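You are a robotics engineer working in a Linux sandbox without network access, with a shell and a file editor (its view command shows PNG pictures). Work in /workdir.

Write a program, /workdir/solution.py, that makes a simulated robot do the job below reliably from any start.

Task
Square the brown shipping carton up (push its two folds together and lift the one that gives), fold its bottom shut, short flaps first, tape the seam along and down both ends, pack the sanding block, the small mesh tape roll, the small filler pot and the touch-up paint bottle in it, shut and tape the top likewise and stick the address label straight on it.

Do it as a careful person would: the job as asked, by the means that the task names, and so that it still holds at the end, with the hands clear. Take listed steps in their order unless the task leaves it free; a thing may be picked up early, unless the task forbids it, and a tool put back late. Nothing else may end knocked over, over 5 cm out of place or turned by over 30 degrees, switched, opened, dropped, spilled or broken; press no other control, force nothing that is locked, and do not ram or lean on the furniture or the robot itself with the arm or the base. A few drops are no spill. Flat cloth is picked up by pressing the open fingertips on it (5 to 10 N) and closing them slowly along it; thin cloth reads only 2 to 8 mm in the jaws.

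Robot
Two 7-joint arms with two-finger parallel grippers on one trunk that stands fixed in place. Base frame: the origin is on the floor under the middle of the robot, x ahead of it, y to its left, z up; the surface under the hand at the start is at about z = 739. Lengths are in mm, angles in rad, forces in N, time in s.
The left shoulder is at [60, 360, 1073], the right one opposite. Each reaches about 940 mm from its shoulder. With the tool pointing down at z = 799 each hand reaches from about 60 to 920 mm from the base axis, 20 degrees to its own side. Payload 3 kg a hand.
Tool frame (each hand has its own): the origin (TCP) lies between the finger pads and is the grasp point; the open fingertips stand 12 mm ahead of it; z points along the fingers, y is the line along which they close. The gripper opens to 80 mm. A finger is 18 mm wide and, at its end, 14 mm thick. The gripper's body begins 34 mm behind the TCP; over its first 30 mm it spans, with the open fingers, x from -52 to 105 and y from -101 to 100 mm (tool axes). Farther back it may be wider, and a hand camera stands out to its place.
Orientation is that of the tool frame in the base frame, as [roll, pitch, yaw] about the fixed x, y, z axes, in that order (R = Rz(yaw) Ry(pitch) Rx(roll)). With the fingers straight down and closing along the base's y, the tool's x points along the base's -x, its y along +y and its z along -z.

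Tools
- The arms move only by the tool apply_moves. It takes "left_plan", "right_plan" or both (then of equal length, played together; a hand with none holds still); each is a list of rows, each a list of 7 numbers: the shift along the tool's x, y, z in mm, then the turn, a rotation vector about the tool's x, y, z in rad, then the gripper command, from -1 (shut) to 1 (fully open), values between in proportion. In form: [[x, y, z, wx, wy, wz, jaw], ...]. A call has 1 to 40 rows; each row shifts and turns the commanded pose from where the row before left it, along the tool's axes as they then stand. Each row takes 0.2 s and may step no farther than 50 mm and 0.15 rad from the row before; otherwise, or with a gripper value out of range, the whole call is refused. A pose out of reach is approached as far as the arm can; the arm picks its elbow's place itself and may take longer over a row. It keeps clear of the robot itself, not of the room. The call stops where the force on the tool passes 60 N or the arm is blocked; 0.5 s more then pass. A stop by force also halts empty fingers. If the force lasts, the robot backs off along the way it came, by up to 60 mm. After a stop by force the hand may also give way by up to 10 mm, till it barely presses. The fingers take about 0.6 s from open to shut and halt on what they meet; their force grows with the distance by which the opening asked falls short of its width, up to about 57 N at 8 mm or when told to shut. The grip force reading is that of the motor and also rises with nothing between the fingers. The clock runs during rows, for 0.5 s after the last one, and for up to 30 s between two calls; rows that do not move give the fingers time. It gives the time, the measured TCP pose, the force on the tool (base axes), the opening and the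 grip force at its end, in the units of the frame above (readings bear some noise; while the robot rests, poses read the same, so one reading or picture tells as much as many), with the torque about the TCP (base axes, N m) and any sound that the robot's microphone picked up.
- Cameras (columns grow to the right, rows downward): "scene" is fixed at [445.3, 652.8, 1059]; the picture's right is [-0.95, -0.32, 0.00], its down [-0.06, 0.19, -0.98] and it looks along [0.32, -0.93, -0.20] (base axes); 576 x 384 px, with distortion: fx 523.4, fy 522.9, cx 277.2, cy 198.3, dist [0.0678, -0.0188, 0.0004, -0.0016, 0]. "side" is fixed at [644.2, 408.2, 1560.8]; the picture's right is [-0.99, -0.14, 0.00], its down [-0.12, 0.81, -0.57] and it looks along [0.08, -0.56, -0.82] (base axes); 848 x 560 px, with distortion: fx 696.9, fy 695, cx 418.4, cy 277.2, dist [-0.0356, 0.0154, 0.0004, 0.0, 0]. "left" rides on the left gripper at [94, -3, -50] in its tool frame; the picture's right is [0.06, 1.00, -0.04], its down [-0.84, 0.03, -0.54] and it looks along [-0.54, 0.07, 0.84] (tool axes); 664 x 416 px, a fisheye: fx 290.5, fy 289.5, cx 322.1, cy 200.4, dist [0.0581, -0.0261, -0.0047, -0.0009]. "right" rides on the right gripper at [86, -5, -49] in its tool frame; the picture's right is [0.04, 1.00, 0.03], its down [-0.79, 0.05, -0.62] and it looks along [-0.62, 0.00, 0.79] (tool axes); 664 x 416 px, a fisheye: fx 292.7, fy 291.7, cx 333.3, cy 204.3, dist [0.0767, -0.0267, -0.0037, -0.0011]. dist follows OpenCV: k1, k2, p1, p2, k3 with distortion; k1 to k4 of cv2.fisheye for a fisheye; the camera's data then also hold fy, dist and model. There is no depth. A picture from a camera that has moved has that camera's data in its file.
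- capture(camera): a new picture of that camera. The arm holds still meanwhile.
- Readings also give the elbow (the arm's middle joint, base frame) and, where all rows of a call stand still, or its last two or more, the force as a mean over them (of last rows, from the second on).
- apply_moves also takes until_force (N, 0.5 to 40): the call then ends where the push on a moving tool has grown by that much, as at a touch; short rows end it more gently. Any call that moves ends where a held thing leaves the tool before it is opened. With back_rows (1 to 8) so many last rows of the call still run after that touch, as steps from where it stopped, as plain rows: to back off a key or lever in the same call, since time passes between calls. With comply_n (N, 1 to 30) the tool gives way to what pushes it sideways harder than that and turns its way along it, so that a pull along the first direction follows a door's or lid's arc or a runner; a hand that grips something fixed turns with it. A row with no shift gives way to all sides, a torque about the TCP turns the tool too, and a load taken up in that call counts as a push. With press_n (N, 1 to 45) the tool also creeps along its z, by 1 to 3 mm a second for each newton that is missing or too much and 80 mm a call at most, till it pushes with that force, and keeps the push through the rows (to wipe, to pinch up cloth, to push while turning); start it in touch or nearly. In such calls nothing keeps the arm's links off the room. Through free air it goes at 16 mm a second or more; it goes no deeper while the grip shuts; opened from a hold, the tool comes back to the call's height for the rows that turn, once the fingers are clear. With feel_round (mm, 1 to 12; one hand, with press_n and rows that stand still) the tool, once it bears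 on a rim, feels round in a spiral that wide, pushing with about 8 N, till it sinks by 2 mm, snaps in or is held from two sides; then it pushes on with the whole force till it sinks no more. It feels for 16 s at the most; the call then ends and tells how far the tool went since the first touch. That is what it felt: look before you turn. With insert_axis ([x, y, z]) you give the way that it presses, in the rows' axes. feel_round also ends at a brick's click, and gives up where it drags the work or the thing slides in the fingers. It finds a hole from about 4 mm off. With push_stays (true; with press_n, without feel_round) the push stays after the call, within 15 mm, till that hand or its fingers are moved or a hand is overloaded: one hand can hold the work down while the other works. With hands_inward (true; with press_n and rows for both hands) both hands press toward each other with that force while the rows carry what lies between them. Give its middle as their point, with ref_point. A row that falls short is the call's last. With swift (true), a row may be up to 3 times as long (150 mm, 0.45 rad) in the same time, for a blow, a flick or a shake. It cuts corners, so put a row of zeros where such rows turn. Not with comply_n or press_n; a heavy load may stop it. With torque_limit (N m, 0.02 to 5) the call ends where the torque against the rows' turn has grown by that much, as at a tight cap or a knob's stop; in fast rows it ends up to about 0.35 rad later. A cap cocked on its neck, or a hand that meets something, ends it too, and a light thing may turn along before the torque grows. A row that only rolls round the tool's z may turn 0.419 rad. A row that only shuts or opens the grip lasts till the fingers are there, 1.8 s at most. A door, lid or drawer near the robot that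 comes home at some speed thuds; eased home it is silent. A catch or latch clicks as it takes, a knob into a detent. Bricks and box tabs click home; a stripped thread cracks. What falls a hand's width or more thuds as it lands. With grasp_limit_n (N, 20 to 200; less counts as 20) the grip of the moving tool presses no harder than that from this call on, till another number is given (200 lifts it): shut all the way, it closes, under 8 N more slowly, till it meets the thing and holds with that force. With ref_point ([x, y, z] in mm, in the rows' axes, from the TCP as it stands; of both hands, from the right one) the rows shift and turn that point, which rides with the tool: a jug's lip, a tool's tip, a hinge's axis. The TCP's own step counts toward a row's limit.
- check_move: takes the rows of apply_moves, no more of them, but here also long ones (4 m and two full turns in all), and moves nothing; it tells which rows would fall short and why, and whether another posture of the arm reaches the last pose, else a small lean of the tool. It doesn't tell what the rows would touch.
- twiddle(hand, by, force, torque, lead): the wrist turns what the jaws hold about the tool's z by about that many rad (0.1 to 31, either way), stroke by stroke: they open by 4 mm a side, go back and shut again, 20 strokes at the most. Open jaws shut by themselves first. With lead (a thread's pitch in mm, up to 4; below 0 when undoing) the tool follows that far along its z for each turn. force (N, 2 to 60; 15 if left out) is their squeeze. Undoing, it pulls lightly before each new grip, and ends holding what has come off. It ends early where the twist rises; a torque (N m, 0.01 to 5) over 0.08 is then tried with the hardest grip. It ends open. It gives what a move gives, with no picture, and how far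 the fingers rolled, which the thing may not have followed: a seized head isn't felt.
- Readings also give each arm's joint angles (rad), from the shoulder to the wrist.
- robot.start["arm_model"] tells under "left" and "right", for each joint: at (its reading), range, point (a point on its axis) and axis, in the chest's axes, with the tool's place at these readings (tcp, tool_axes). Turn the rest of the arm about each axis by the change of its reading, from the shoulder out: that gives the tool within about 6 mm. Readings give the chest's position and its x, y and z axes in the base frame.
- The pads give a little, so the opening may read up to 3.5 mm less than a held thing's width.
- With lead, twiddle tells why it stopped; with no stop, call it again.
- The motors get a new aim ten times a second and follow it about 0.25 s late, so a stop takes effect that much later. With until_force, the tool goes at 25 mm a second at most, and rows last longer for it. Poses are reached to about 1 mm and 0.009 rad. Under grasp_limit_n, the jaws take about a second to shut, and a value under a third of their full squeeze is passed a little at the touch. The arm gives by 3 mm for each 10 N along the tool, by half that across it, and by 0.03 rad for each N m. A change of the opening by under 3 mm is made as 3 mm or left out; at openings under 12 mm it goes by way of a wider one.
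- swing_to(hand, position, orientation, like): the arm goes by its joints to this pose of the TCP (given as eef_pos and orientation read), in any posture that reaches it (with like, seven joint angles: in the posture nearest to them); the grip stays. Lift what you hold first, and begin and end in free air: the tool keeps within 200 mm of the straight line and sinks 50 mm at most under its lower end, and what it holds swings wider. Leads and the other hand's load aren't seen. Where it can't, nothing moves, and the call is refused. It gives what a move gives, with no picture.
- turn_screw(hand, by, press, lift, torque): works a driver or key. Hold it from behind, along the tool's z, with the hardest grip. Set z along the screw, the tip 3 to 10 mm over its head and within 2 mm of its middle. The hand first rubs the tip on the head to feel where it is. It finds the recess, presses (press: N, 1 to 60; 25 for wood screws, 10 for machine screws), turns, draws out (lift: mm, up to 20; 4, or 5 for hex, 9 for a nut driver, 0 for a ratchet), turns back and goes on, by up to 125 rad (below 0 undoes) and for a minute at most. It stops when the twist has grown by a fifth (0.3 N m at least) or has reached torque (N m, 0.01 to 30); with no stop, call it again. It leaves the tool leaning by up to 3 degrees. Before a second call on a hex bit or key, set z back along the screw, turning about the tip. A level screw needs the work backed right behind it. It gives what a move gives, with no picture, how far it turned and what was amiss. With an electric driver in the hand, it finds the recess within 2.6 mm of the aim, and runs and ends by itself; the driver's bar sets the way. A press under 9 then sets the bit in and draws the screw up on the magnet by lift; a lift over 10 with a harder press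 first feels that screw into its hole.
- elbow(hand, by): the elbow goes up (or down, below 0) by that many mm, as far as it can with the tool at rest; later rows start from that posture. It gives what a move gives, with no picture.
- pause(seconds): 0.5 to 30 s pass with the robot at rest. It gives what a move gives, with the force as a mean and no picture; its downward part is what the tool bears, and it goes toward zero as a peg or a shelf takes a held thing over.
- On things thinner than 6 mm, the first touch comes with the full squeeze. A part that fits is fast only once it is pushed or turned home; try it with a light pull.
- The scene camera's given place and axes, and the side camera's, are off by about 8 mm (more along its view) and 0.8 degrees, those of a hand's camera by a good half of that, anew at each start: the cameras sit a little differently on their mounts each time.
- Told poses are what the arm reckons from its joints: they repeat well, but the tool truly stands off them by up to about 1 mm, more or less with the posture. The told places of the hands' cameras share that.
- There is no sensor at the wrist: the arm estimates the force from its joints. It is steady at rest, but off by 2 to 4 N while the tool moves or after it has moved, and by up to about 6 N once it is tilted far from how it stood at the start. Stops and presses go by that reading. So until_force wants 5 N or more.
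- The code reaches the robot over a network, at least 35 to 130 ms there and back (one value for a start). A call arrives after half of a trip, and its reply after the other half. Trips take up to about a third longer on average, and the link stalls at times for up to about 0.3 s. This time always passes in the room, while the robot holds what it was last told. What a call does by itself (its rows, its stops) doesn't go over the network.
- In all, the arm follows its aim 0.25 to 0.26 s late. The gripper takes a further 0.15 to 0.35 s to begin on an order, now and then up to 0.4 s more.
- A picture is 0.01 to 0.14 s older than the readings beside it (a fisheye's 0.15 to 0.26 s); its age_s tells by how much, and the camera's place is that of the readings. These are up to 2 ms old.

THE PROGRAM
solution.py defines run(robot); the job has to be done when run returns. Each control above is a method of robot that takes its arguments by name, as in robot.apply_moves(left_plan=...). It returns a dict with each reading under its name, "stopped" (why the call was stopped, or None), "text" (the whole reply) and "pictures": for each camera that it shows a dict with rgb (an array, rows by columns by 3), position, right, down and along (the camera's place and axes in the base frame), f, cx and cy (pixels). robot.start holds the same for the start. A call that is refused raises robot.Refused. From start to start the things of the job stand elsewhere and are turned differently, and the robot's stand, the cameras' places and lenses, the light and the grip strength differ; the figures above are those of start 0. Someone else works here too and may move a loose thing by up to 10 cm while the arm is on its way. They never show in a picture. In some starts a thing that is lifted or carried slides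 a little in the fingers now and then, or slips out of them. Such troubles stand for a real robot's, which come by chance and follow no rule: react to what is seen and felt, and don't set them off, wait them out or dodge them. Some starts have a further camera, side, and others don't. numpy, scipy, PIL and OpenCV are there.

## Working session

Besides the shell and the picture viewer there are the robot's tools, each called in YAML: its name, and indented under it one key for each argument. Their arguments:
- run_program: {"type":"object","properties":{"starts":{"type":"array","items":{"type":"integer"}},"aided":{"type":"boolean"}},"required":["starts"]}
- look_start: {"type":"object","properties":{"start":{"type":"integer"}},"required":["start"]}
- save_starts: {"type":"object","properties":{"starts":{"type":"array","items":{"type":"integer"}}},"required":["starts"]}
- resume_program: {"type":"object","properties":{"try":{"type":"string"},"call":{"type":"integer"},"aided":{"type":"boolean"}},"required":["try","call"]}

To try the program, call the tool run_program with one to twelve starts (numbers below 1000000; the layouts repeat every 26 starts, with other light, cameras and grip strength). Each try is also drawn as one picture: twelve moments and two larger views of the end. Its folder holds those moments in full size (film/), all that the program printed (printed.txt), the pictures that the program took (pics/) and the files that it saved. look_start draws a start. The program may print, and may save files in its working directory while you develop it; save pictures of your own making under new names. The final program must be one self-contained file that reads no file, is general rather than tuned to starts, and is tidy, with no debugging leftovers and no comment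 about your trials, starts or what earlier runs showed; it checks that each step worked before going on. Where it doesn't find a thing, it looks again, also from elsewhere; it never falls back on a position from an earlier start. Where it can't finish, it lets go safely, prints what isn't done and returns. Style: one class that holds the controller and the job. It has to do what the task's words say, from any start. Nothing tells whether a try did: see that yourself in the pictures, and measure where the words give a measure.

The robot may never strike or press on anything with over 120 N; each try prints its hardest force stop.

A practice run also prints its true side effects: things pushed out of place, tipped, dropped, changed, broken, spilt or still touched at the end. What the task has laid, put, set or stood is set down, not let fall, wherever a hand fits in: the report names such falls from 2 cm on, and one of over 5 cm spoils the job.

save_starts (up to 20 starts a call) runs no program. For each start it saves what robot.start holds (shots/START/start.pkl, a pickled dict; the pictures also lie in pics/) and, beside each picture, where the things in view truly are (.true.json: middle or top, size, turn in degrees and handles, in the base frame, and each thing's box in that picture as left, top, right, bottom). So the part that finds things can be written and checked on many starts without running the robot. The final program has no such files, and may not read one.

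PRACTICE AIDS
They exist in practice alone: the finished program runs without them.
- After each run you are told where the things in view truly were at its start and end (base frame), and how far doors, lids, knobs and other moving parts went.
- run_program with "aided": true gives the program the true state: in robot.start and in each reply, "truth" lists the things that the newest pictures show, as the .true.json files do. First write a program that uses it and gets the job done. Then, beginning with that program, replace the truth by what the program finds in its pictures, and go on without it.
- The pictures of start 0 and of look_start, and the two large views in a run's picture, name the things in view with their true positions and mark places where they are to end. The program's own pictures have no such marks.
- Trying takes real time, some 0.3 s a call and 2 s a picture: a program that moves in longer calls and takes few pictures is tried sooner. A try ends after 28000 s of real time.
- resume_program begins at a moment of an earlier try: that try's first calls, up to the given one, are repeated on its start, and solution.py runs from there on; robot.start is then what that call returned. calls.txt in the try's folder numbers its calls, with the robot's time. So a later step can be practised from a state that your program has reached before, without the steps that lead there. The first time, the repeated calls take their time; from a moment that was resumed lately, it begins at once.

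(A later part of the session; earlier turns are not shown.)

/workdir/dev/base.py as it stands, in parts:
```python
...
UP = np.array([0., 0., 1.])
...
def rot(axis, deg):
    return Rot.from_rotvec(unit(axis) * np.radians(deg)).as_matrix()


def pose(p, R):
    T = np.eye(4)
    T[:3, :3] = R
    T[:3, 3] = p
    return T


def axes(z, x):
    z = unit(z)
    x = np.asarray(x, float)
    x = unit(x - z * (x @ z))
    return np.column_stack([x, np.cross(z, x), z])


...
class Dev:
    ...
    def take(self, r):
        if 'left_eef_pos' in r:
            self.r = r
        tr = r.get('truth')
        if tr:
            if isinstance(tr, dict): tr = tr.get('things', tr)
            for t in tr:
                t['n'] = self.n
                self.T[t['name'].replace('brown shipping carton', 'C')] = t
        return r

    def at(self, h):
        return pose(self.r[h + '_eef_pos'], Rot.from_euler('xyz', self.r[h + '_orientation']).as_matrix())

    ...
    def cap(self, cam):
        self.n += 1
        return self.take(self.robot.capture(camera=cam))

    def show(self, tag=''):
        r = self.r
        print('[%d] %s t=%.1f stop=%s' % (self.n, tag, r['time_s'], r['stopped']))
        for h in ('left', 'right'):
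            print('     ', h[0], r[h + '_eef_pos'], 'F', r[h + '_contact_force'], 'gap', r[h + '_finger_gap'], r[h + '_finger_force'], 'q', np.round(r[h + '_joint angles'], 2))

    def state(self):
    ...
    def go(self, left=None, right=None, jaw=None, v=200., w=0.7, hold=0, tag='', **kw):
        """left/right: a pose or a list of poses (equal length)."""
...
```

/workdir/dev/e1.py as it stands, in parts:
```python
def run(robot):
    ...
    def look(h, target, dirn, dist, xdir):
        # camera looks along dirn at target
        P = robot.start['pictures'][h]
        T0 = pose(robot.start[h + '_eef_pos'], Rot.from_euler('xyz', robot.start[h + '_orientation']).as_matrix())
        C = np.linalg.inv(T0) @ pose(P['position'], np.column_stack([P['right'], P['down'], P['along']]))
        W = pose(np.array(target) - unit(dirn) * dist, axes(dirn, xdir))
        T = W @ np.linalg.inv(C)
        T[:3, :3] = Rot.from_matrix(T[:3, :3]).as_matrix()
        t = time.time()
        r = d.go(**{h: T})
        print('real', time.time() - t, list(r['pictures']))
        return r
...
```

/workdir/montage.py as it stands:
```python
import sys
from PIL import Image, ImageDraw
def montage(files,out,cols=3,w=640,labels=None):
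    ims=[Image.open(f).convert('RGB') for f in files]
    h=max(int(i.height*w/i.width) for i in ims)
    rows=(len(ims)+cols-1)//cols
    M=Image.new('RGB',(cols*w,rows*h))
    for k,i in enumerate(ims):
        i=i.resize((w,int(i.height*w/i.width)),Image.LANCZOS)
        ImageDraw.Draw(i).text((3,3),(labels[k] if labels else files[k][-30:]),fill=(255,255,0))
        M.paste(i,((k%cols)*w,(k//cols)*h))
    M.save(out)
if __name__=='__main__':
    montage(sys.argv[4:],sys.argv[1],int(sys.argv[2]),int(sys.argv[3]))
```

View /tmp/m.jpg

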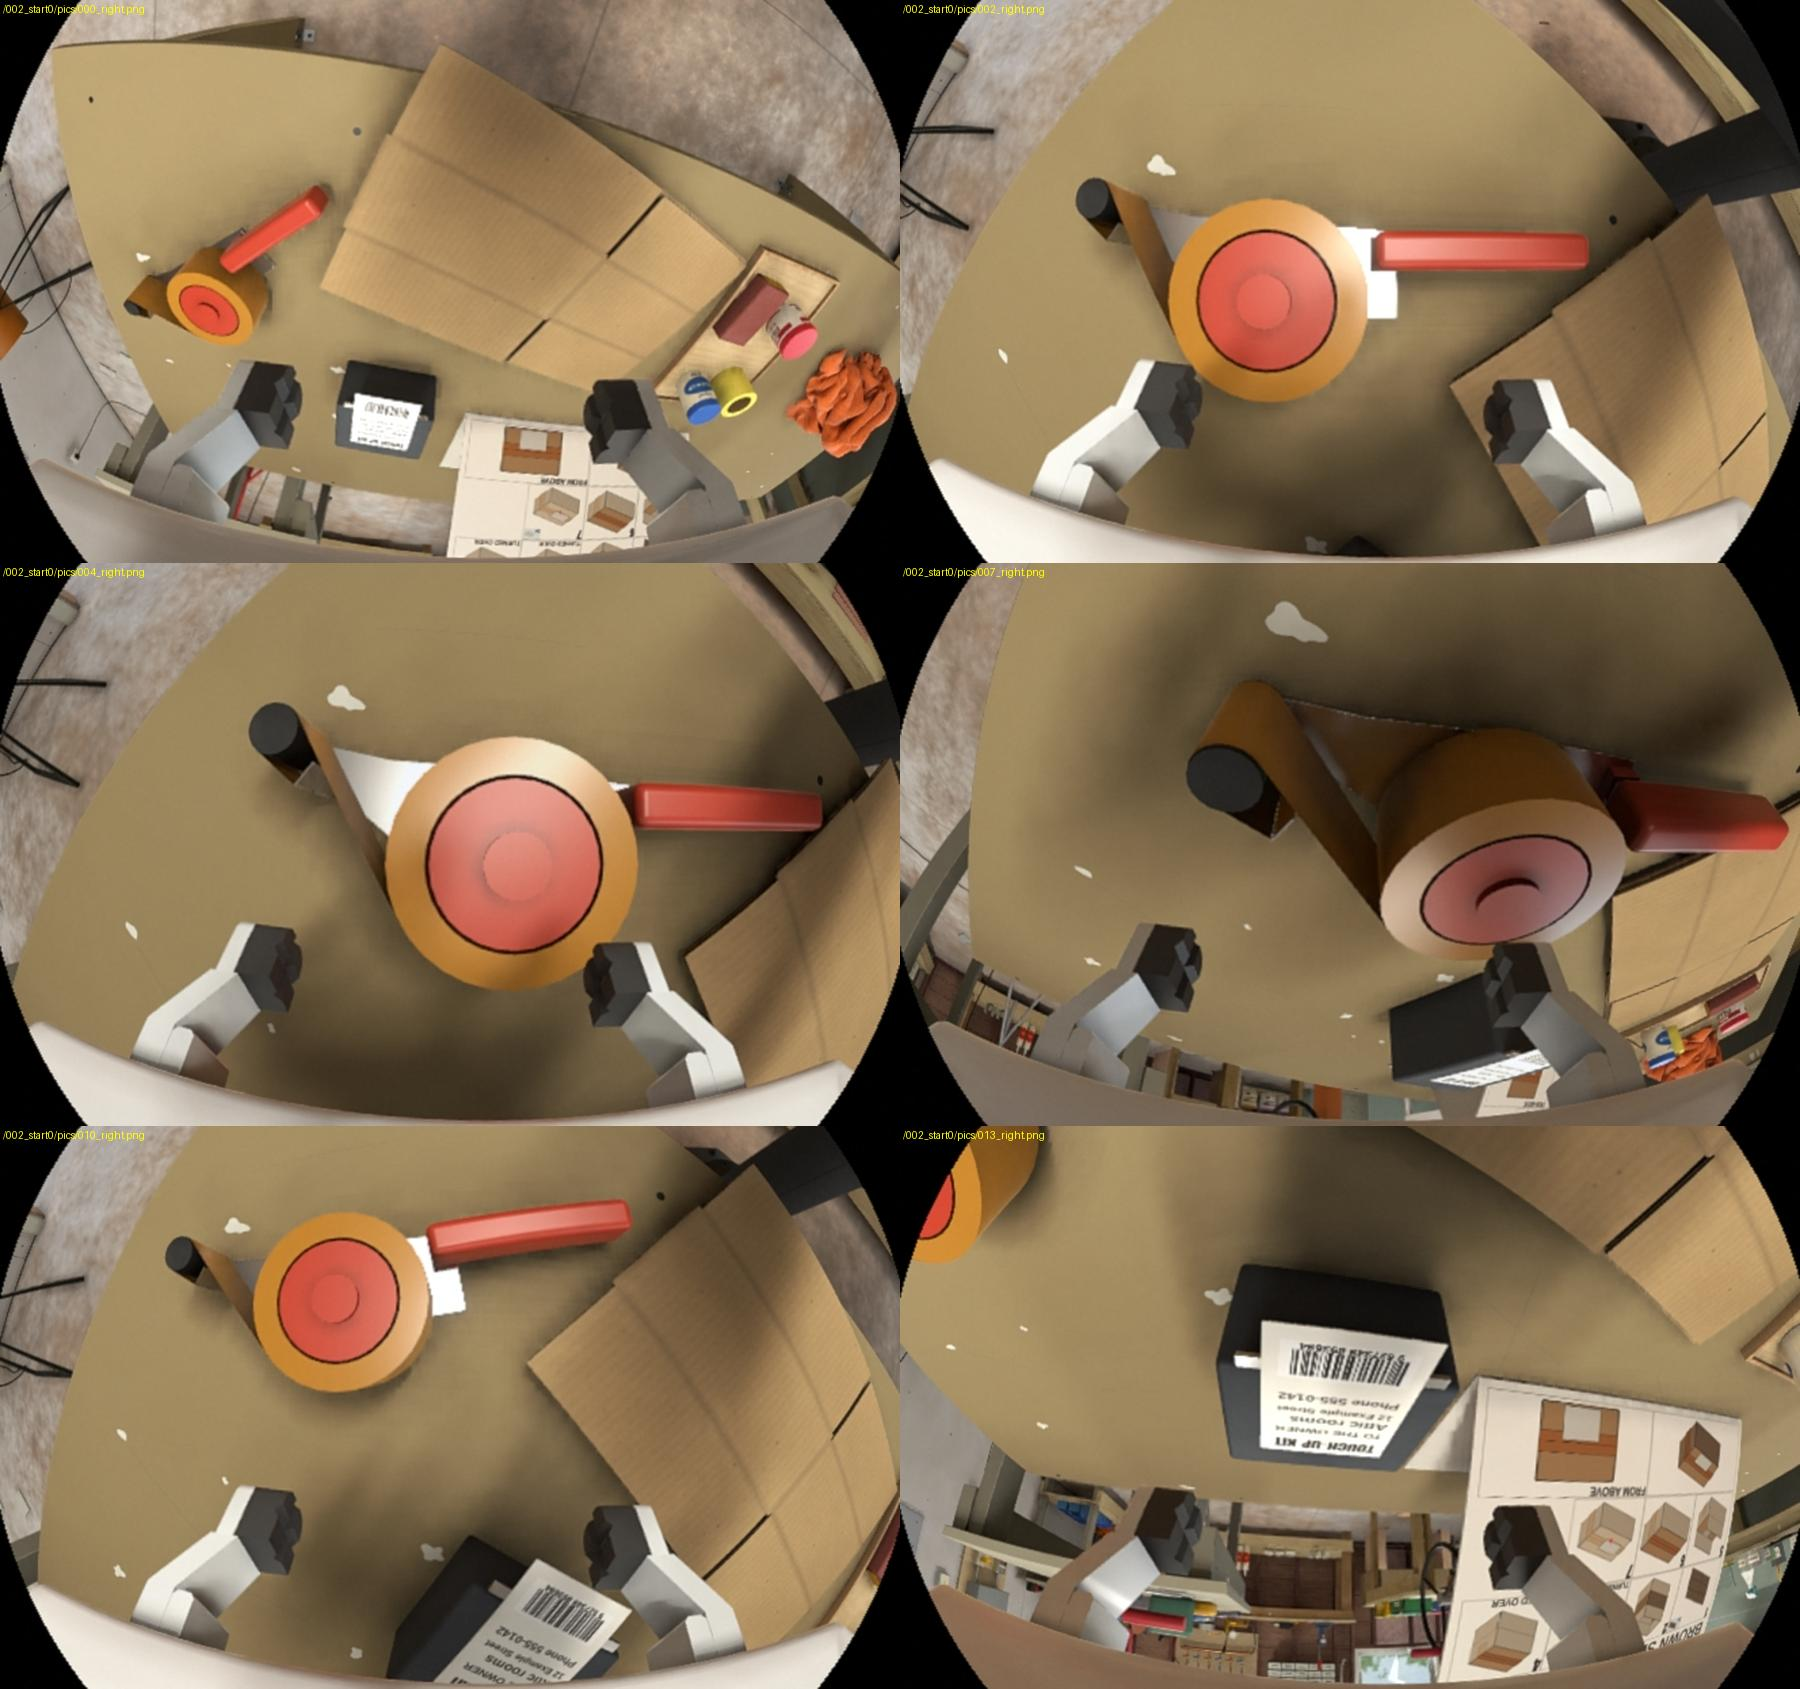

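```bash
cd /workdir; cat > dev/cam.py <<'E'
import numpy as np, cv2, json, glob, pickle
def project(P, X):
    X = np.asarray(X, float) - P['position']
    x, y, z = X @ np.array(P['right']), X @ np.array(P['down']), X @ np.array(P['along'])
    k = P['dist']
    if P['model'] == 'fisheye':
        r = np.hypot(x, y) + 1e-9
        t = np.arctan2(r, z)
        d = t * (1 + k[0] * t**2 + k[1] * t**4 + k[2] * t**6 + k[3] * t**8)
        d = np.where(t < 1.12, d, 50)
        a, b = d * x / r, d * y / r
    else:
        z = np.maximum(z, 1e-3)
        x, y = x / z, y / z
        r2 = x * x + y * y
        g = np.where(r2 < 1.2, 1 + k[0] * r2 + k[1] * r2**2 + k[4] * r2**3, 50)
        a = x * g + 2 * k[2] * x * y + k[3] * (r2 + 2 * x * x)
        b = y * g + k[2] * (r2 + 2 * y * y) + 2 * k[3] * x * y
    return np.stack([P['f'] * a + P['cx'], P['fy'] * b + P['cy']], -1)
def load(f):
    P = json.load(open(f.replace('.png', '.json')))
    P['rgb'] = cv2.imread(f)[:, :, ::-1].copy()
    for k in ('position', 'right', 'down', 'along'): P[k] = np.array(P[k])
    return P
def plane(P, o, ex, ey, w, h, s=1.):
    """picture on plane: centre o, columns along ex, rows along ey, w x h mm, s px/mm"""
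    a = (np.arange(int(w * s)) + .5) / s - w / 2; b = (np.arange(int(h * s)) + .5) / s - h / 2
    X = np.array(o, float) + a[None, :, None] * np.array(ex) + b[:, None, None] * np.array(ey)
    uv = project(P, X).astype(np.float32)
    return cv2.remap(P['rgb'], uv[..., 0], uv[..., 1], cv2.INTER_CUBIC)
def truth(s):
    T = {}
    for f in glob.glob(f'/workdir/shots/{s}/pics/*.true.json'):
        for t in json.load(open(f))['things']: T[t['name'].replace('brown shipping carton', 'C')] = t
    return T
def grid(im, s, step=20, col=(0, 255, 255)):
    im = im.copy(); h, w = im.shape[:2]
    o = im.copy()
    for k in range(-50, 50):
        x = int(w / 2 + k * step * s); y = int(h / 2 + k * step * s)
        if 0 <= x < w: cv2.line(o, (x, 0), (x, h), col, 1)
        if 0 <= y < h: cv2.line(o, (0, y), (w, y), col, 1)
    im = cv2.addWeighted(im, .75, o, .25, 0)
    for k in range(-50, 50):
        x = int(w / 2 + k * step * s); y = int(h / 2 + k * step * s)
        if 0 <= x < w: cv2.putText(im, str(k * step), (x + 1, 10), 0, .35, (255, 255, 255))
        if 0 <= y < h: cv2.putText(im, str(k * step), (0, y - 1), 0, .35, (255, 255, 255))
    return im
def save(f, im): cv2.imwrite(f, im[:, :, ::-1] if im.ndim == 3 else im)
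def tile(ims, cols):
    h = max(i.shape[0] for i in ims); w = max(i.shape[1] for i in ims)
    M = np.zeros((h * ((len(ims) + cols - 1) // cols), w * cols, 3), np.uint8)
    for k, i in enumerate(ims):
        if i.ndim == 2: i = np.dstack([i] * 3)
        M[k // cols * h:k // cols * h + i.shape[0], k % cols * w:k % cols * w + i.shape[1]] = i
    return M
E
python3 - <<'E'
import sys; sys.path.insert(0,'/workdir/dev')
from cam import *
P=load('runs/002_start0/pics/004_right.png')
a=np.radians(-57); ex=np.array([np.cos(a),np.sin(a),0]); ey=np.array([np.sin(a),-np.cos(a),0])
P2=load('runs/002_start0/pics/002_right.png')
ims=[grid(plane(p,[660,-570,z],ex,ey,340,150,4),4,10) for p,z in ((P,791),(P2,785))]
save('/tmp/g.jpg',tile(ims,1))
ims=[]
for s in range(1,13):
    st=pickle.load(open(f'shots/{s}/start.pkl','rb')); T=truth(s); z=T['C']['foot_top_z'][0]+8
    im=None
    for c in ['left','right']:
        o=plane(st['pictures'][c],[780,-100,z],[0,-1,0],[-1,0,0],1400,800,.42)
        if im is None: im=o
        else:
            ym=(st['left_eef_pos'][1]+st['right_eef_pos'][1])/2
            k=int((700-(ym+100))*.42); im[:,k:]=o[:,k:]
    im=grid(im,.42,100); cv2.putText(im,str(s),(30,40),0,.8,(255,255,0),2); ims.append(im)
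save('/tmp/m.jpg',tile(ims,3))
E
```

```text
(no output)
```

View /tmp/g.jpg

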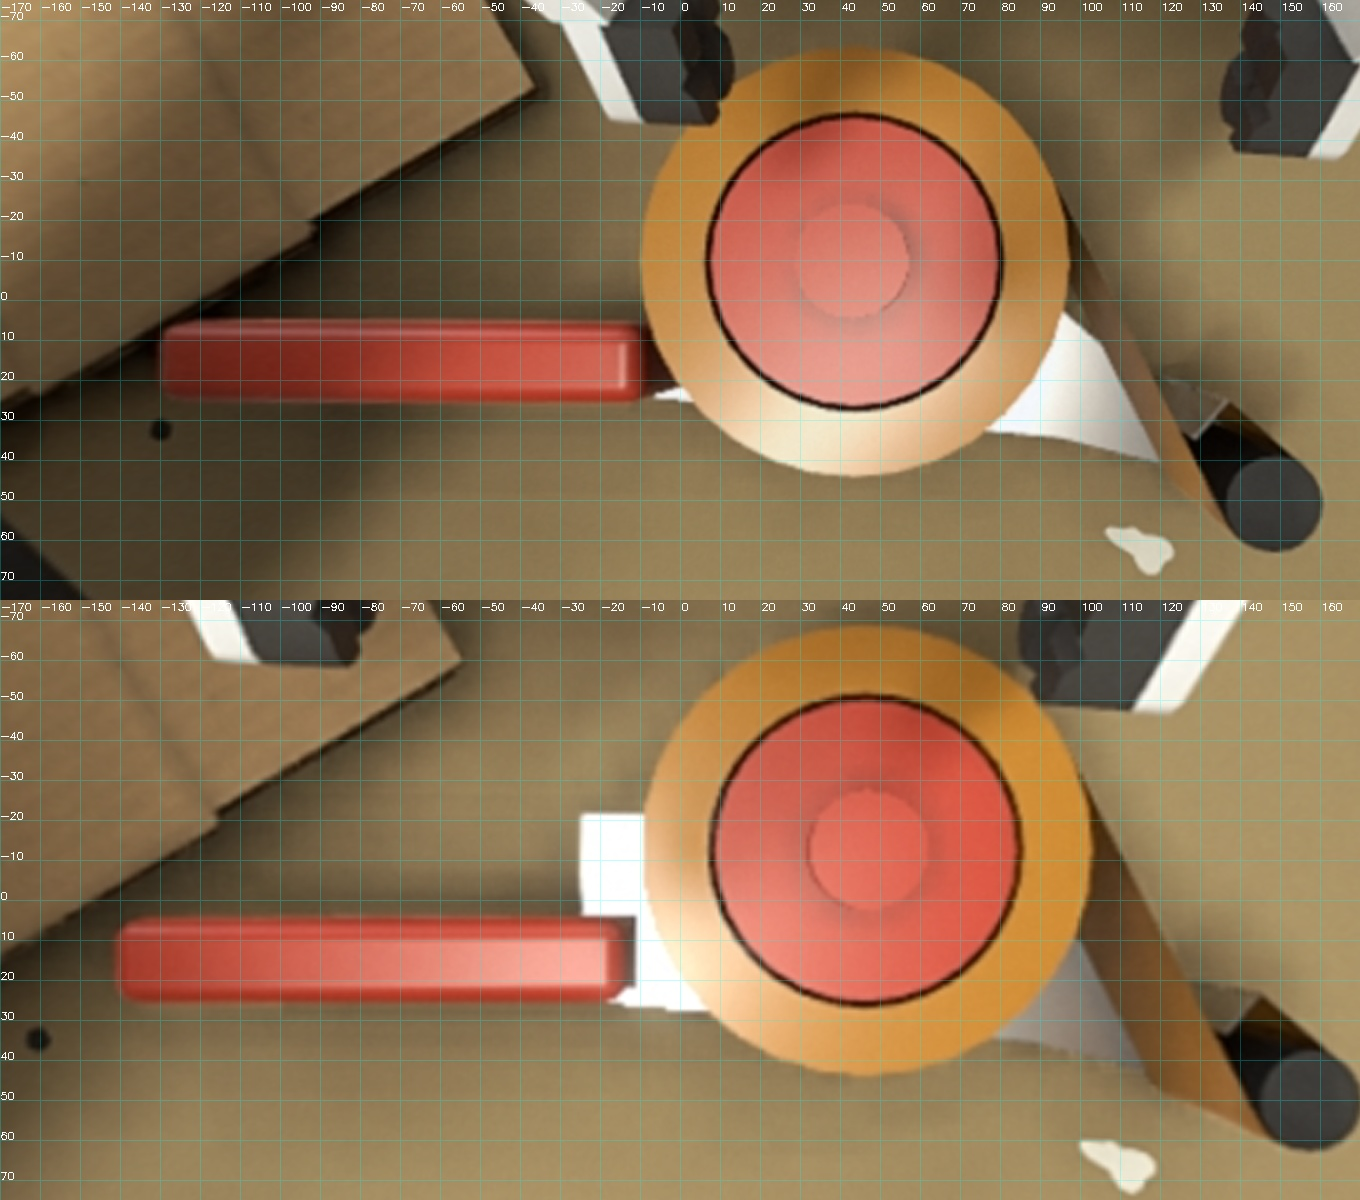

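View /tmp/m.jpg

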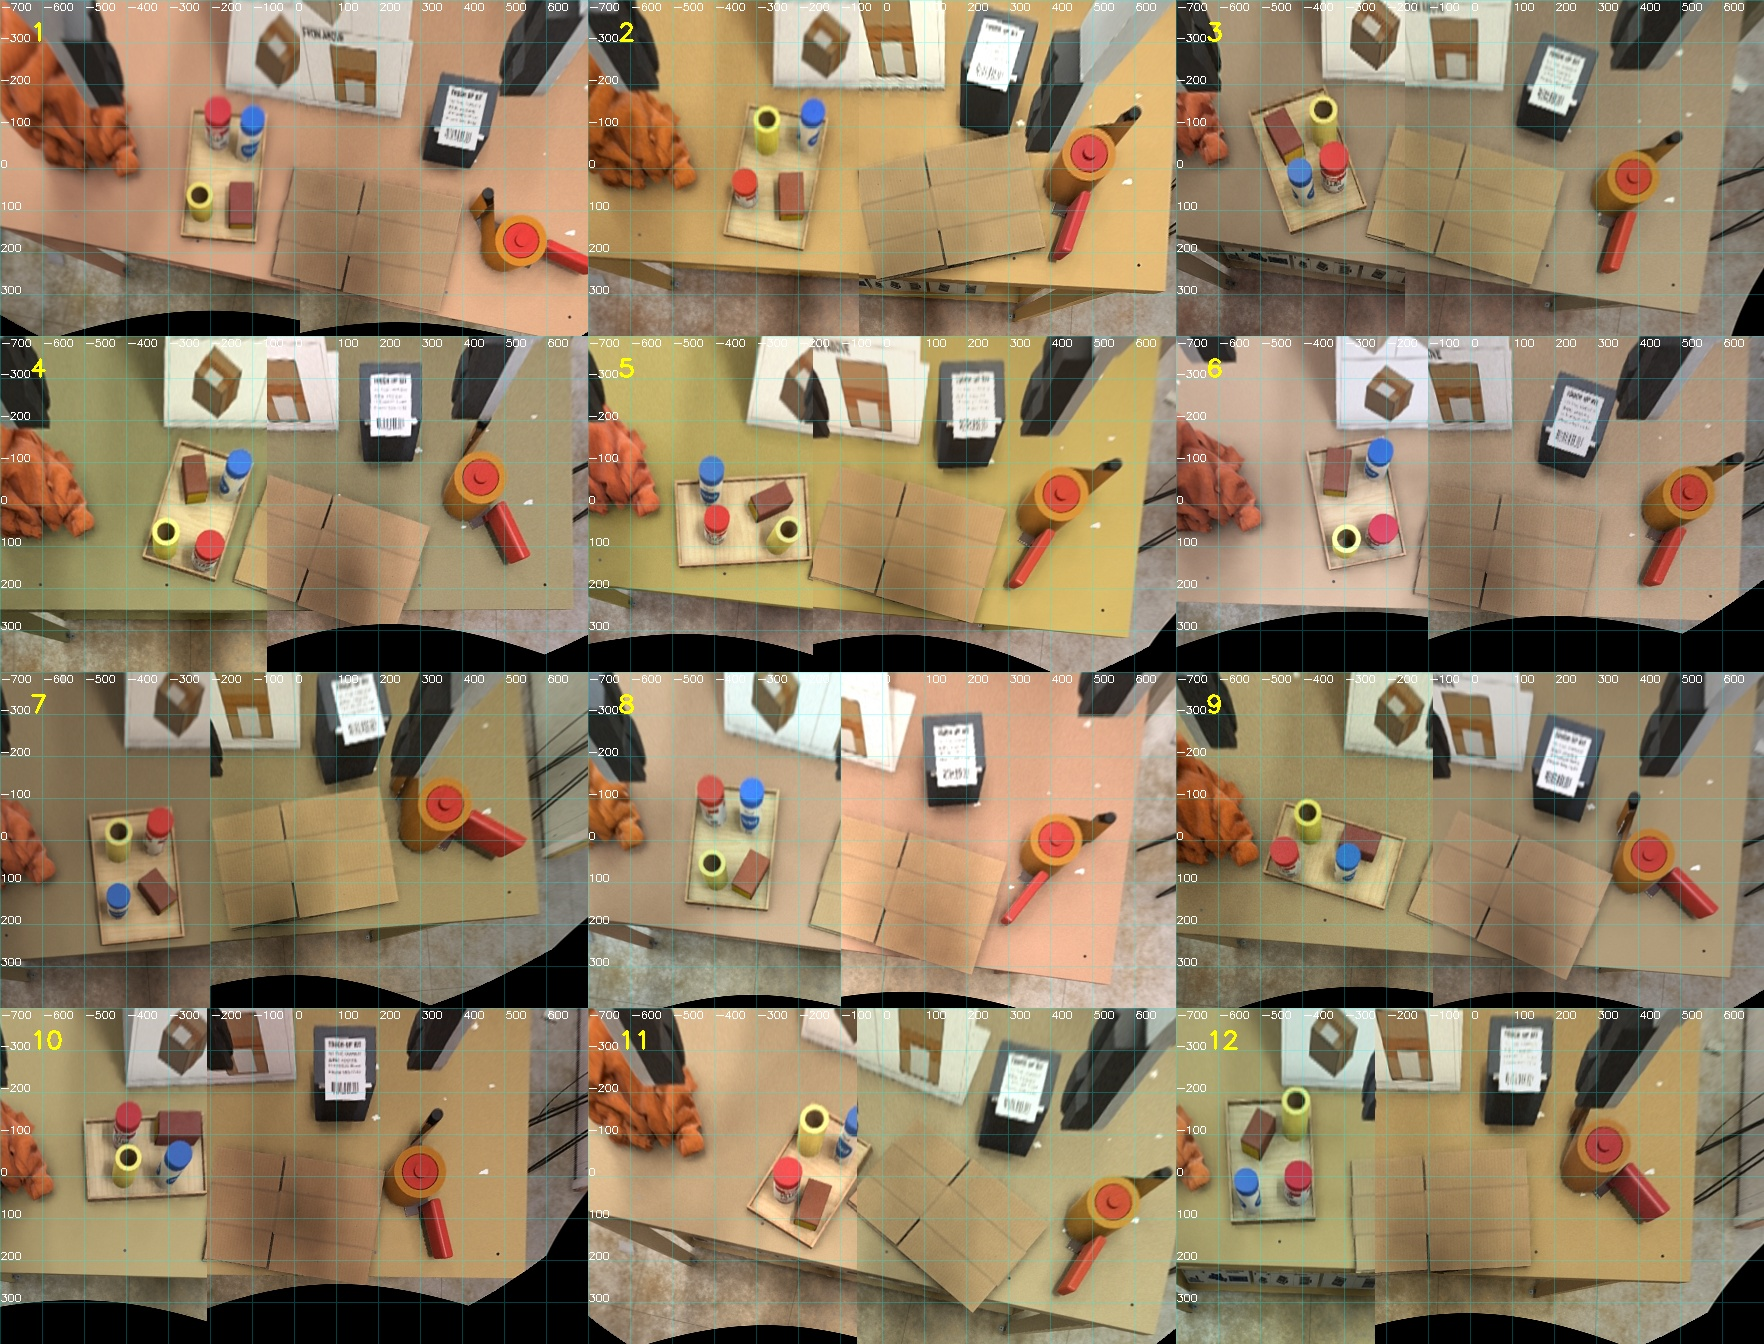

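```bash
cd /workdir; python3 - <<'E'
import pickle,numpy as np
from scipy.spatial.transform import Rotation as R
np.set_printoptions(precision=2,suppress=True)
for s in range(13):
    st=pickle.load(open(f'shots/{s}/start.pkl','rb')); o=[]
    for h in ['left','right']:
        M=R.from_euler('xyz',st[h+'_orientation']).as_matrix(); P=st['pictures'][h]
        o+=[np.round(M.T@(P['position']-st[h+'_eef_pos'])),M.T@P['along'],P['f']]
    print(s,*o)
E
python3 - <<'E'
import re
s=open('/workdir/dev/base.py').read()
s=s.replace("""        print('[%d] %s t=%.1f stop=%s' % (self.n, tag, r['time_s'], r['stopped']))
        for h in ('left', 'right'):
            print('     ', h[0], r[h + '_eef_pos'], 'F', r[h + '_contact_force'], 'gap', r[h + '_finger_gap'], r[h + '_finger_force'], 'q', np.round(r[h + '_joint angles'], 2))
""","""        print('[%d] %s t=%.1f %s' % (self.n, tag, r['time_s'], r['stopped'] or ''), *['| %s %s F %s gap %s' % (h[0], np.round(r[h + '_eef_pos']), r[h + '_contact_force'], r[h + '_finger_gap']) for h in ('left', 'right')])

    def q(self):
        print('      q', *[np.round(self.r[h + '_joint angles'], 2) for h in ('left', 'right')])
""")
open('/workdir/dev/base.py','w').write(s)
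E
cat > dev/e2.py <<'E'

def run(robot):
    d = Dev(robot)
    C = d.T['C']
    a = np.radians(C['yaw']); u = np.array([np.cos(a), np.sin(a), 0]); v = np.cross(UP, u)
    o = np.array(C['centre']); o[2] = C['foot_top_z'][0]
    o = o - 120 * u
    def P(a, c, b=0): return o + a * u + b * v + c * UP
    def L(a, c, lean):  # fingertip inner corner at (a,c); lean>0 leans over carton
        R = rot(v, lean) @ axes(-UP, -u)
        return pose(P(a, c) - R @ [-9, 0, 12], R)
    def Rr(a, c, lean):  # lean>0 outward
        R = rot(v, lean) @ axes(-UP, -u)
        return pose(P(a, c) - R @ [9, 0, 12], R)
    d.go(L(-15, 120, 15), Rr(425, 120, 0), jaw={'left': 50, 'right': 50}, tag='above'); d.q()
    d.go(L(-15, 12, 15), Rr(425, 12, 0), tag='down')
    d.go(left=L(-15, -5, 15), until_force=6, tag='touch'); print(d.at('left')[:3,3]-L(-15, 0, 15)[:3,3])
    d.go(right=Rr(425, -5, 0), until_force=6, tag='touch'); print(d.at('right')[:3,3]-Rr(425, 0, 0)[:3,3])
    d.go(L(-15, 2, 15), Rr(425, 2, 0), tag='up')
    d.cap('left'); d.cap('right')
    for k in (414, 411, 408):
        d.go(L(-3, 2, 15), Rr(k, 2, 0), tag='push %d' % k, v=30)
    for th in (10, 20, 35, 50, 70, 90):
        t = np.radians(th)
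        s = 85 * (1 - np.cos(t))
        d.go(L(-3 + s, 2, 15 - th * .3), Rr(s + 240 + 168 * np.cos(t), -6 + 166 * np.sin(t), min(th * .5, 15)), tag='th %d' % th, v=60)
    d.cap('side')
    d.go(right=Rr(s + 240 + 60, 160, 15), tag='release', v=40)
    d.cap('side')
    d.go(L(-30 + s, 30, -12), Rr(s + 240 + 100, 220, 15), tag='away', v=100)
    d.cap('side')
E
cat dev/base.py dev/e2.py > solution.py
```

```text
0 [ 92.  -4. -49.] [-0.54  0.07  0.84] 290.5 [ 86.  -6. -50.] [-0.62  0.    0.79] 292.7
1 [ 91.  -0. -50.] [-0.62 -0.    0.79] 303.4 [ 84.   6. -44.] [-0.57  0.04  0.82] 306.1
2 [ 87.  -3. -47.] [-0.51 -0.01  0.86] 303.4 [ 91.  -4. -50.] [-0.5  -0.02  0.87] 294.8
3 [ 88.   1. -48.] [-0.6 -0.   0.8] 306.3 [ 90.  -2. -46.] [-0.49  0.01  0.87] 305.6
4 [ 90.   2. -48.] [-0.52  0.    0.85] 274.2 [ 88.  -6. -47.] [-0.6  -0.05  0.8 ] 284.7
5 [ 91.  -5. -45.] [-0.6   0.05  0.8 ] 299.2 [ 89.  -2. -48.] [-0.59 -0.06  0.81] 321.1
6 [ 90.   5. -50.] [-0.58  0.01  0.82] 300.7 [ 84.  -0. -47.] [-0.6   0.04  0.8 ] 288.0
7 [ 89.   3. -45.] [-0.56 -0.03  0.83] 288.7 [ 88.  -3. -47.] [-0.59 -0.06  0.8 ] 270.5
8 [ 86.  -4. -46.] [-0.59  0.03  0.81] 276.8 [ 86.   5. -49.] [-0.57 -0.05  0.82] 290.1
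9 [ 93.   0. -48.] [-0.54  0.02  0.84] 288.4 [ 88.  -4. -45.] [-0.55  0.    0.83] 294.3
10 [ 87.   2. -50.] [-0.61  0.04  0.79] 302.4 [ 92.   1. -50.] [-0.54  0.02  0.84] 288.5
11 [ 91.   4. -47.] [-0.5  -0.06  0.86] 292.0 [ 90.   5. -47.] [-0.52  0.04  0.85] 296.2
12 [ 92.  -6. -48.] [-0.49  0.04  0.87] 266.3 [ 89.   1. -48.] [-0.6  -0.04  0.8 ] 312.3
```

run_program:
  starts: [12]
  aided: true

```text
start 12: the program ran to its end; ended at 22 s after 21 calls; force stops 0; side effects: none; picture: runs/003_start12/film.png
truly, at the start (base frame, mm): brown shipping carton middle [686.0, 55.0, 745.0], turned -87.0 degrees; sanding block middle [857.0, 401.0, 762.0], turned 63.0 degrees; brown shipping carton inside top [642.0, 53.0, 832.0], turned -87.0 degrees; small mesh tape roll middle [887.0, 317.0, 772.0], turned 113.0 degrees; small filler pot middle [729.0, 311.0, 774.0], turned 29.0 degrees; touch-up paint bottle middle [705.0, 420.0, 779.0], turned -174.0 degrees; address label middle [929.0, -190.0, 818.0], turned -92.0 degrees; brown shipping carton back bottom flap middle [601.0, -119.0, 755.0], turned to 0.0 degrees (shut 90.0, open 0.0); brown shipping carton right bottom flap middle [607.0, -154.0, 748.0], turned to -0.0 degrees (shut 90.0, open 0.0); brown shipping carton back wall middle [695.0, -115.0, 755.0], turned to 178.0 degrees (shut 90.0, open 0.0); brown shipping carton right wall middle [697.0, -150.0, 748.0], turned to 2.0 degrees (shut 90.0, open 0.0); brown shipping carton front bottom flap middle [593.0, 50.0, 745.0], turned to 0.0 degrees (shut 90.0, open 0.0); brown shipping carton left bottom flap middle [595.0, 86.0, 752.0], turned to 0.0 degrees (shut 90.0, open 0.0); brown shipping carton left wall middle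 [685.0, 90.0, 752.0], turned to 2.0 degrees (shut 90.0, open 0.0); brown shipping carton back top flap middle [789.0, -110.0, 755.0], turned to 0.0 degrees (shut 90.0, open 0.0); brown shipping carton right top flap middle [787.0, -145.0, 748.0], turned to -0.0 degrees (shut 90.0, open 0.0)
truly, at the end (base frame, mm): brown shipping carton middle [689.0, -26.0, 745.0], turned -87.0 degrees; sanding block middle [857.0, 401.0, 762.0], turned 63.0 degrees; brown shipping carton inside top [645.0, -28.0, 832.0], turned -87.0 degrees; small mesh tape roll middle [887.0, 317.0, 772.0], turned 113.0 degrees; small filler pot middle [729.0, 311.0, 774.0], turned 29.0 degrees; touch-up paint bottle middle [705.0, 420.0, 779.0], turned -174.0 degrees; address label middle [929.0, -190.0, 818.0], turned -92.0 degrees; brown shipping carton left wall middle [687.0, 9.0, 752.0], turned to 2.0 degrees (shut 90.0, open 0.0); brown shipping carton left bottom flap middle [598.0, 4.0, 752.0], turned to 0.0 degrees (shut 90.0, open 0.0); brown shipping carton left top flap middle [777.0, 14.0, 752.0], turned to 0.0 degrees (shut 90.0, open 0.0); brown shipping carton front bottom flap middle [596.0, -31.0, 745.0], turned to 0.0 degrees (shut 90.0, open 0.0); brown shipping carton front top flap middle [783.0, -21.0, 745.0], turned to 0.0 degrees (shut 90.0, open 0.0); brown shipping carton right wall middle [700.0, -231.0, 748.0], turned to 2.0 degrees (shut 90.0, open 0.0); brown shipping carton back wall middle [698.0, -196.0, 755.0], turned to 178.0 degrees (shut 90.0, open 0.0); brown shipping carton right bottom flap middle [610.0, -235.0, 748.0], turned to -0.0 degrees (shut 90.0, open 0.0); brown shipping carton back top flap middle [792.0, -191.0, 755.0], turned to 0.0 degrees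 (shut 90.0, open 0.0)
truly, parts that move: brown shipping carton back bottom flap turns from 90 (shut) to 0 (open) degrees: 0 at the start, 0 to 0 on the way, 0 at the end; brown shipping carton right bottom flap turns from 90 (shut) to 0 (open) degrees: -0 at the start, -0 to -0 on the way, -0 at the end; brown shipping carton back wall turns from 90 (shut) to 0 (open) degrees: 178 at the start, 178 to 178 on the way, 178 at the end; brown shipping carton right wall turns from 90 (shut) to 0 (open) degrees: 2 at the start, 2 to 2 on the way, 2 at the end; brown shipping carton front bottom flap turns from 90 (shut) to 0 (open) degrees: 0 at the start, 0 to 0 on the way, 0 at the end; brown shipping carton left bottom flap turns from 90 (shut) to 0 (open) degrees: 0 at the start, 0 to 0 on the way, 0 at the end; brown shipping carton left wall turns from 90 (shut) to 0 (open) degrees: 2 at the start, 2 to 2 on the way, 2 at the end; brown shipping carton back top flap turns from 90 (shut) to 0 (open) degrees: 0 at the start, 0 to 0 on the way, 0 at the end
45.0] yaw -87.0 tilt 0 babo=0.0 bawa=178.0 frbo=0.0 lebo=0.0 leto=0.0 lewa=2.0 ribo=-0.0 rito=-0.0 riwa=2.0
[10] push 408 t=10.3  | l [679. 183. 758.] F [0.6, 0.0, 3.4] gap 50.0 | r [ 702. -242.  757.] F [-0.9, -1.5, -1.6] gap 50.0
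      TRUE C [686.0, 56.0, 745.0] yaw -87.0 tilt 0 bato=0.0 bawa=178.0 frbo=0.0 lebo=0.0 leto=0.0 lewa=2.0 ribo=-0.0 rito=-0.0 riwa=2.0
[11] th 10 t=11.5  | l [680. 183. 759.] F [1.2, 1.1, 1.1] gap 50.0 | r [ 701. -242.  778.] F [-0.1, -0.5, -0.2] gap 50.0
      TRUE C [686.0, 56.0, 745.0] yaw -87.0 tilt 0 bawa=178.0 frbo=0.0 frto=0.0 lebo=0.0 leto=0.0 lewa=2.0 ribo=-0.0 rito=-0.0 riwa=2.0
[12] th 20 t=12.6  | l [680. 180. 758.] F [-0.7, 0.6, 1.8] gap 50.0 | r [ 702. -239.  803.] F [-0.3, -0.6, -1.0] gap 50.0
      TRUE C [686.0, 52.0, 745.0] yaw -87.0 tilt 0 bawa=178.0 frbo=0.0 frto=0.0 lebo=0.0 leto=0.0 lewa=2.0 ribo=-0.0 rito=-0.0 riwa=2.0
[13] th 35 t=14.0  | l [680. 170. 758.] F [0.3, 0.4, 3.0] gap 50.0 | r [ 702. -229.  841.] F [-1.7, 0.9, -1.3] gap 50.0
      TRUE C [686.0, 42.0, 745.0] yaw -87.0 tilt 0 bawa=178.0 frbo=0.0 frto=0.0 lebo=0.0 leto=0.0 lewa=2.0 ribo=-0.0 rito=-0.0 riwa=2.0
[14] th 50 t=15.2  | l [680. 157. 757.] F [0.6, 1.1, 1.9] gap 50.0 | r [ 700. -215.  874.] F [-1.0, 0.8, -2.1] gap 50.0
      TRUE C [686.0, 29.0, 745.0] yaw -87.0 tilt 0 bawa=178.0 frbo=0.0 frto=0.0 lebo=0.0 leto=0.0 lewa=2.0 ribo=-0.0 rito=-0.0 riwa=2.0
[15] th 70 t=16.5  | l [682. 131. 756.] F [-1.0, 0.2, 2.5] gap 50.0 | r [ 699. -190.  903.] F [-1.1, 0.0, -1.5] gap 50.0
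      TRUE C [688.0, 1.0, 745.0] yaw -87.0 tilt 0 babo=0.0 bato=0.0 bawa=178.0 frbo=0.0 frto=0.0 lebo=0.0 leto=0.0 lewa=2.0 riwa=2.0
[16] th 90 t=17.7  | l [685. 105. 757.] F [1.3, 1.1, 9.7] gap 50.0 | r [ 697. -162.  912.] F [-1.2, 0.1, -0.9] gap 50.0
      MISS left [1.18 0.47 2.43] 0.005
      TRUE C [689.0, -26.0, 745.0] yaw -87.0 tilt 0 babo=0.0 bato=0.0 bawa=178.0 frbo=0.0 frto=0.0 lebo=0.0 leto=0.0 lewa=2.0 riwa=2.0
[18] release t=19.9  | l [685. 105. 757.] F [1.3, 1.2, 9.1] gap 50.0 | r [ 700. -221.  912.] F [-1.2, 1.0, -1.5] gap 50.0
      TRUE C [689.0, -26.0, 745.0] yaw -87.0 tilt 0 babo=0.0 bato=0.0 bawa=178.0 frbo=0.0 frto=0.0 lebo=0.0 leto=0.0 lewa=2.0 riwa=2.0
[20] away t=21.4  | l [680. 132. 780.] F [0.2, -2.7, 1.3] gap 50.0 | r [ 702. -262.  974.] F [-1.4, -1.1, -1.7] gap 50.0
      MISS left [-1.61  0.31 -3.37] 0.009
      TRUE C [689.0, -26.0, 745.0] yaw -87.0 tilt 0 bawa=178.0 frbo=0.0 frto=0.0 lebo=0.0 leto=0.0 lewa=2.0 ribo=-0.0 rito=-0.0 riwa=2.0
```

```bash
cd /workdir; grep -v TRUE runs/003_start12/printed.txt | head -20 | cut -c1-260; ls runs/003_start12/pics | grep png; python3 montage.py /tmp/m.jpg 2 664 $(ls runs/003_start12/pics/*.png | sed -n '5,6p')
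```

```text
[1] above t=2.8  | l [678. 195. 877.] F [0.0, -0.1, 3.6] gap 50.0 | r [ 702. -259.  876.] F [-0.1, 0.0, 0.1] gap 50.0
      q [ 0.21  0.57  0.12  1.77 -0.39  0.94 -0.96] [ 0.32  0.56 -0.18  1.82  0.14  0.78  1.59]
[2] down t=4.0  | l [679. 196. 769.] F [-0.7, 1.6, 3.2] gap 50.0 | r [ 704. -258.  767.] F [-1.0, 0.2, 0.1] gap 50.0
[3] touch t=5.4 stopped in row 1 (left hand): the force on the tool changed by as much as was asked; the commanded pose now lies on the row's line, as far along as the tool got | l [679. 196. 758.] F [-0.6, -0.5, 3.4] gap 50.0 | r [ 703. -259.  767.] F [-1.3, 
      MISS left [0.16 1.01 5.68] 0.004
[0.16 1.01 0.68]
[4] touch t=6.8 stopped in row 1 (right hand): the force on the tool changed by as much as was asked; the commanded pose now lies on the row's line, as far along as the tool got | l [678. 196. 758.] F [-0.5, -0.2, 3.4] gap 50.0 | r [ 703. -258.  756.] F [-1.2,
      MISS right [0.87 0.17 5.7 ] 0.004
[0.87 0.17 0.7 ]
[5] up t=7.6  | l [679. 195. 759.] F [-0.4, -0.1, 2.7] gap 50.0 | r [ 702. -259.  757.] F [-0.9, -0.8, -1.0] gap 50.0
[8] push 414 t=8.8  | l [678. 183. 759.] F [-0.2, 1.3, 1.8] gap 50.0 | r [ 702. -247.  757.] F [-0.2, -2.0, -0.9] gap 50.0
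[9] push 411 t=9.6  | l [680. 184. 759.] F [0.0, -0.1, 2.3] gap 50.0 | r [ 701. -244.  757.] F [-0.9, -1.7, -1.0] gap 50.0
[10] push 408 t=10.3  | l [679. 183. 758.] F [0.6, 0.0, 3.4] gap 50.0 | r [ 702. -242.  757.] F [-0.9, -1.5, -1.6] gap 50.0
[11] th 10 t=11.5  | l [680. 183. 759.] F [1.2, 1.1, 1.1] gap 50.0 | r [ 701. -242.  778.] F [-0.1, -0.5, -0.2] gap 50.0
[12] th 20 t=12.6  | l [680. 180. 758.] F [-0.7, 0.6, 1.8] gap 50.0 | r [ 702. -239.  803.] F [-0.3, -0.6, -1.0] gap 50.0
[13] th 35 t=14.0  | l [680. 170. 758.] F [0.3, 0.4, 3.0] gap 50.0 | r [ 702. -229.  841.] F [-1.7, 0.9, -1.3] gap 50.0
[14] th 50 t=15.2  | l [680. 157. 757.] F [0.6, 1.1, 1.9] gap 50.0 | r [ 700. -215.  874.] F [-1.0, 0.8, -2.1] gap 50.0
[15] th 70 t=16.5  | l [682. 131. 756.] F [-1.0, 0.2, 2.5] gap 50.0 | r [ 699. -190.  903.] F [-1.1, 0.0, -1.5] gap 50.0
[16] th 90 t=17.7  | l [685. 105. 757.] F [1.3, 1.1, 9.7] gap 50.0 | r [ 697. -162.  912.] F [-1.2, 0.1, -0.9] gap 50.0
      MISS left [1.18 0.47 2.43] 0.005
000_left.png
000_right.png
000_scene.png
000_side.png
007_left.png
008_right.png
020_side.png
022_side.png
024_side.png
```

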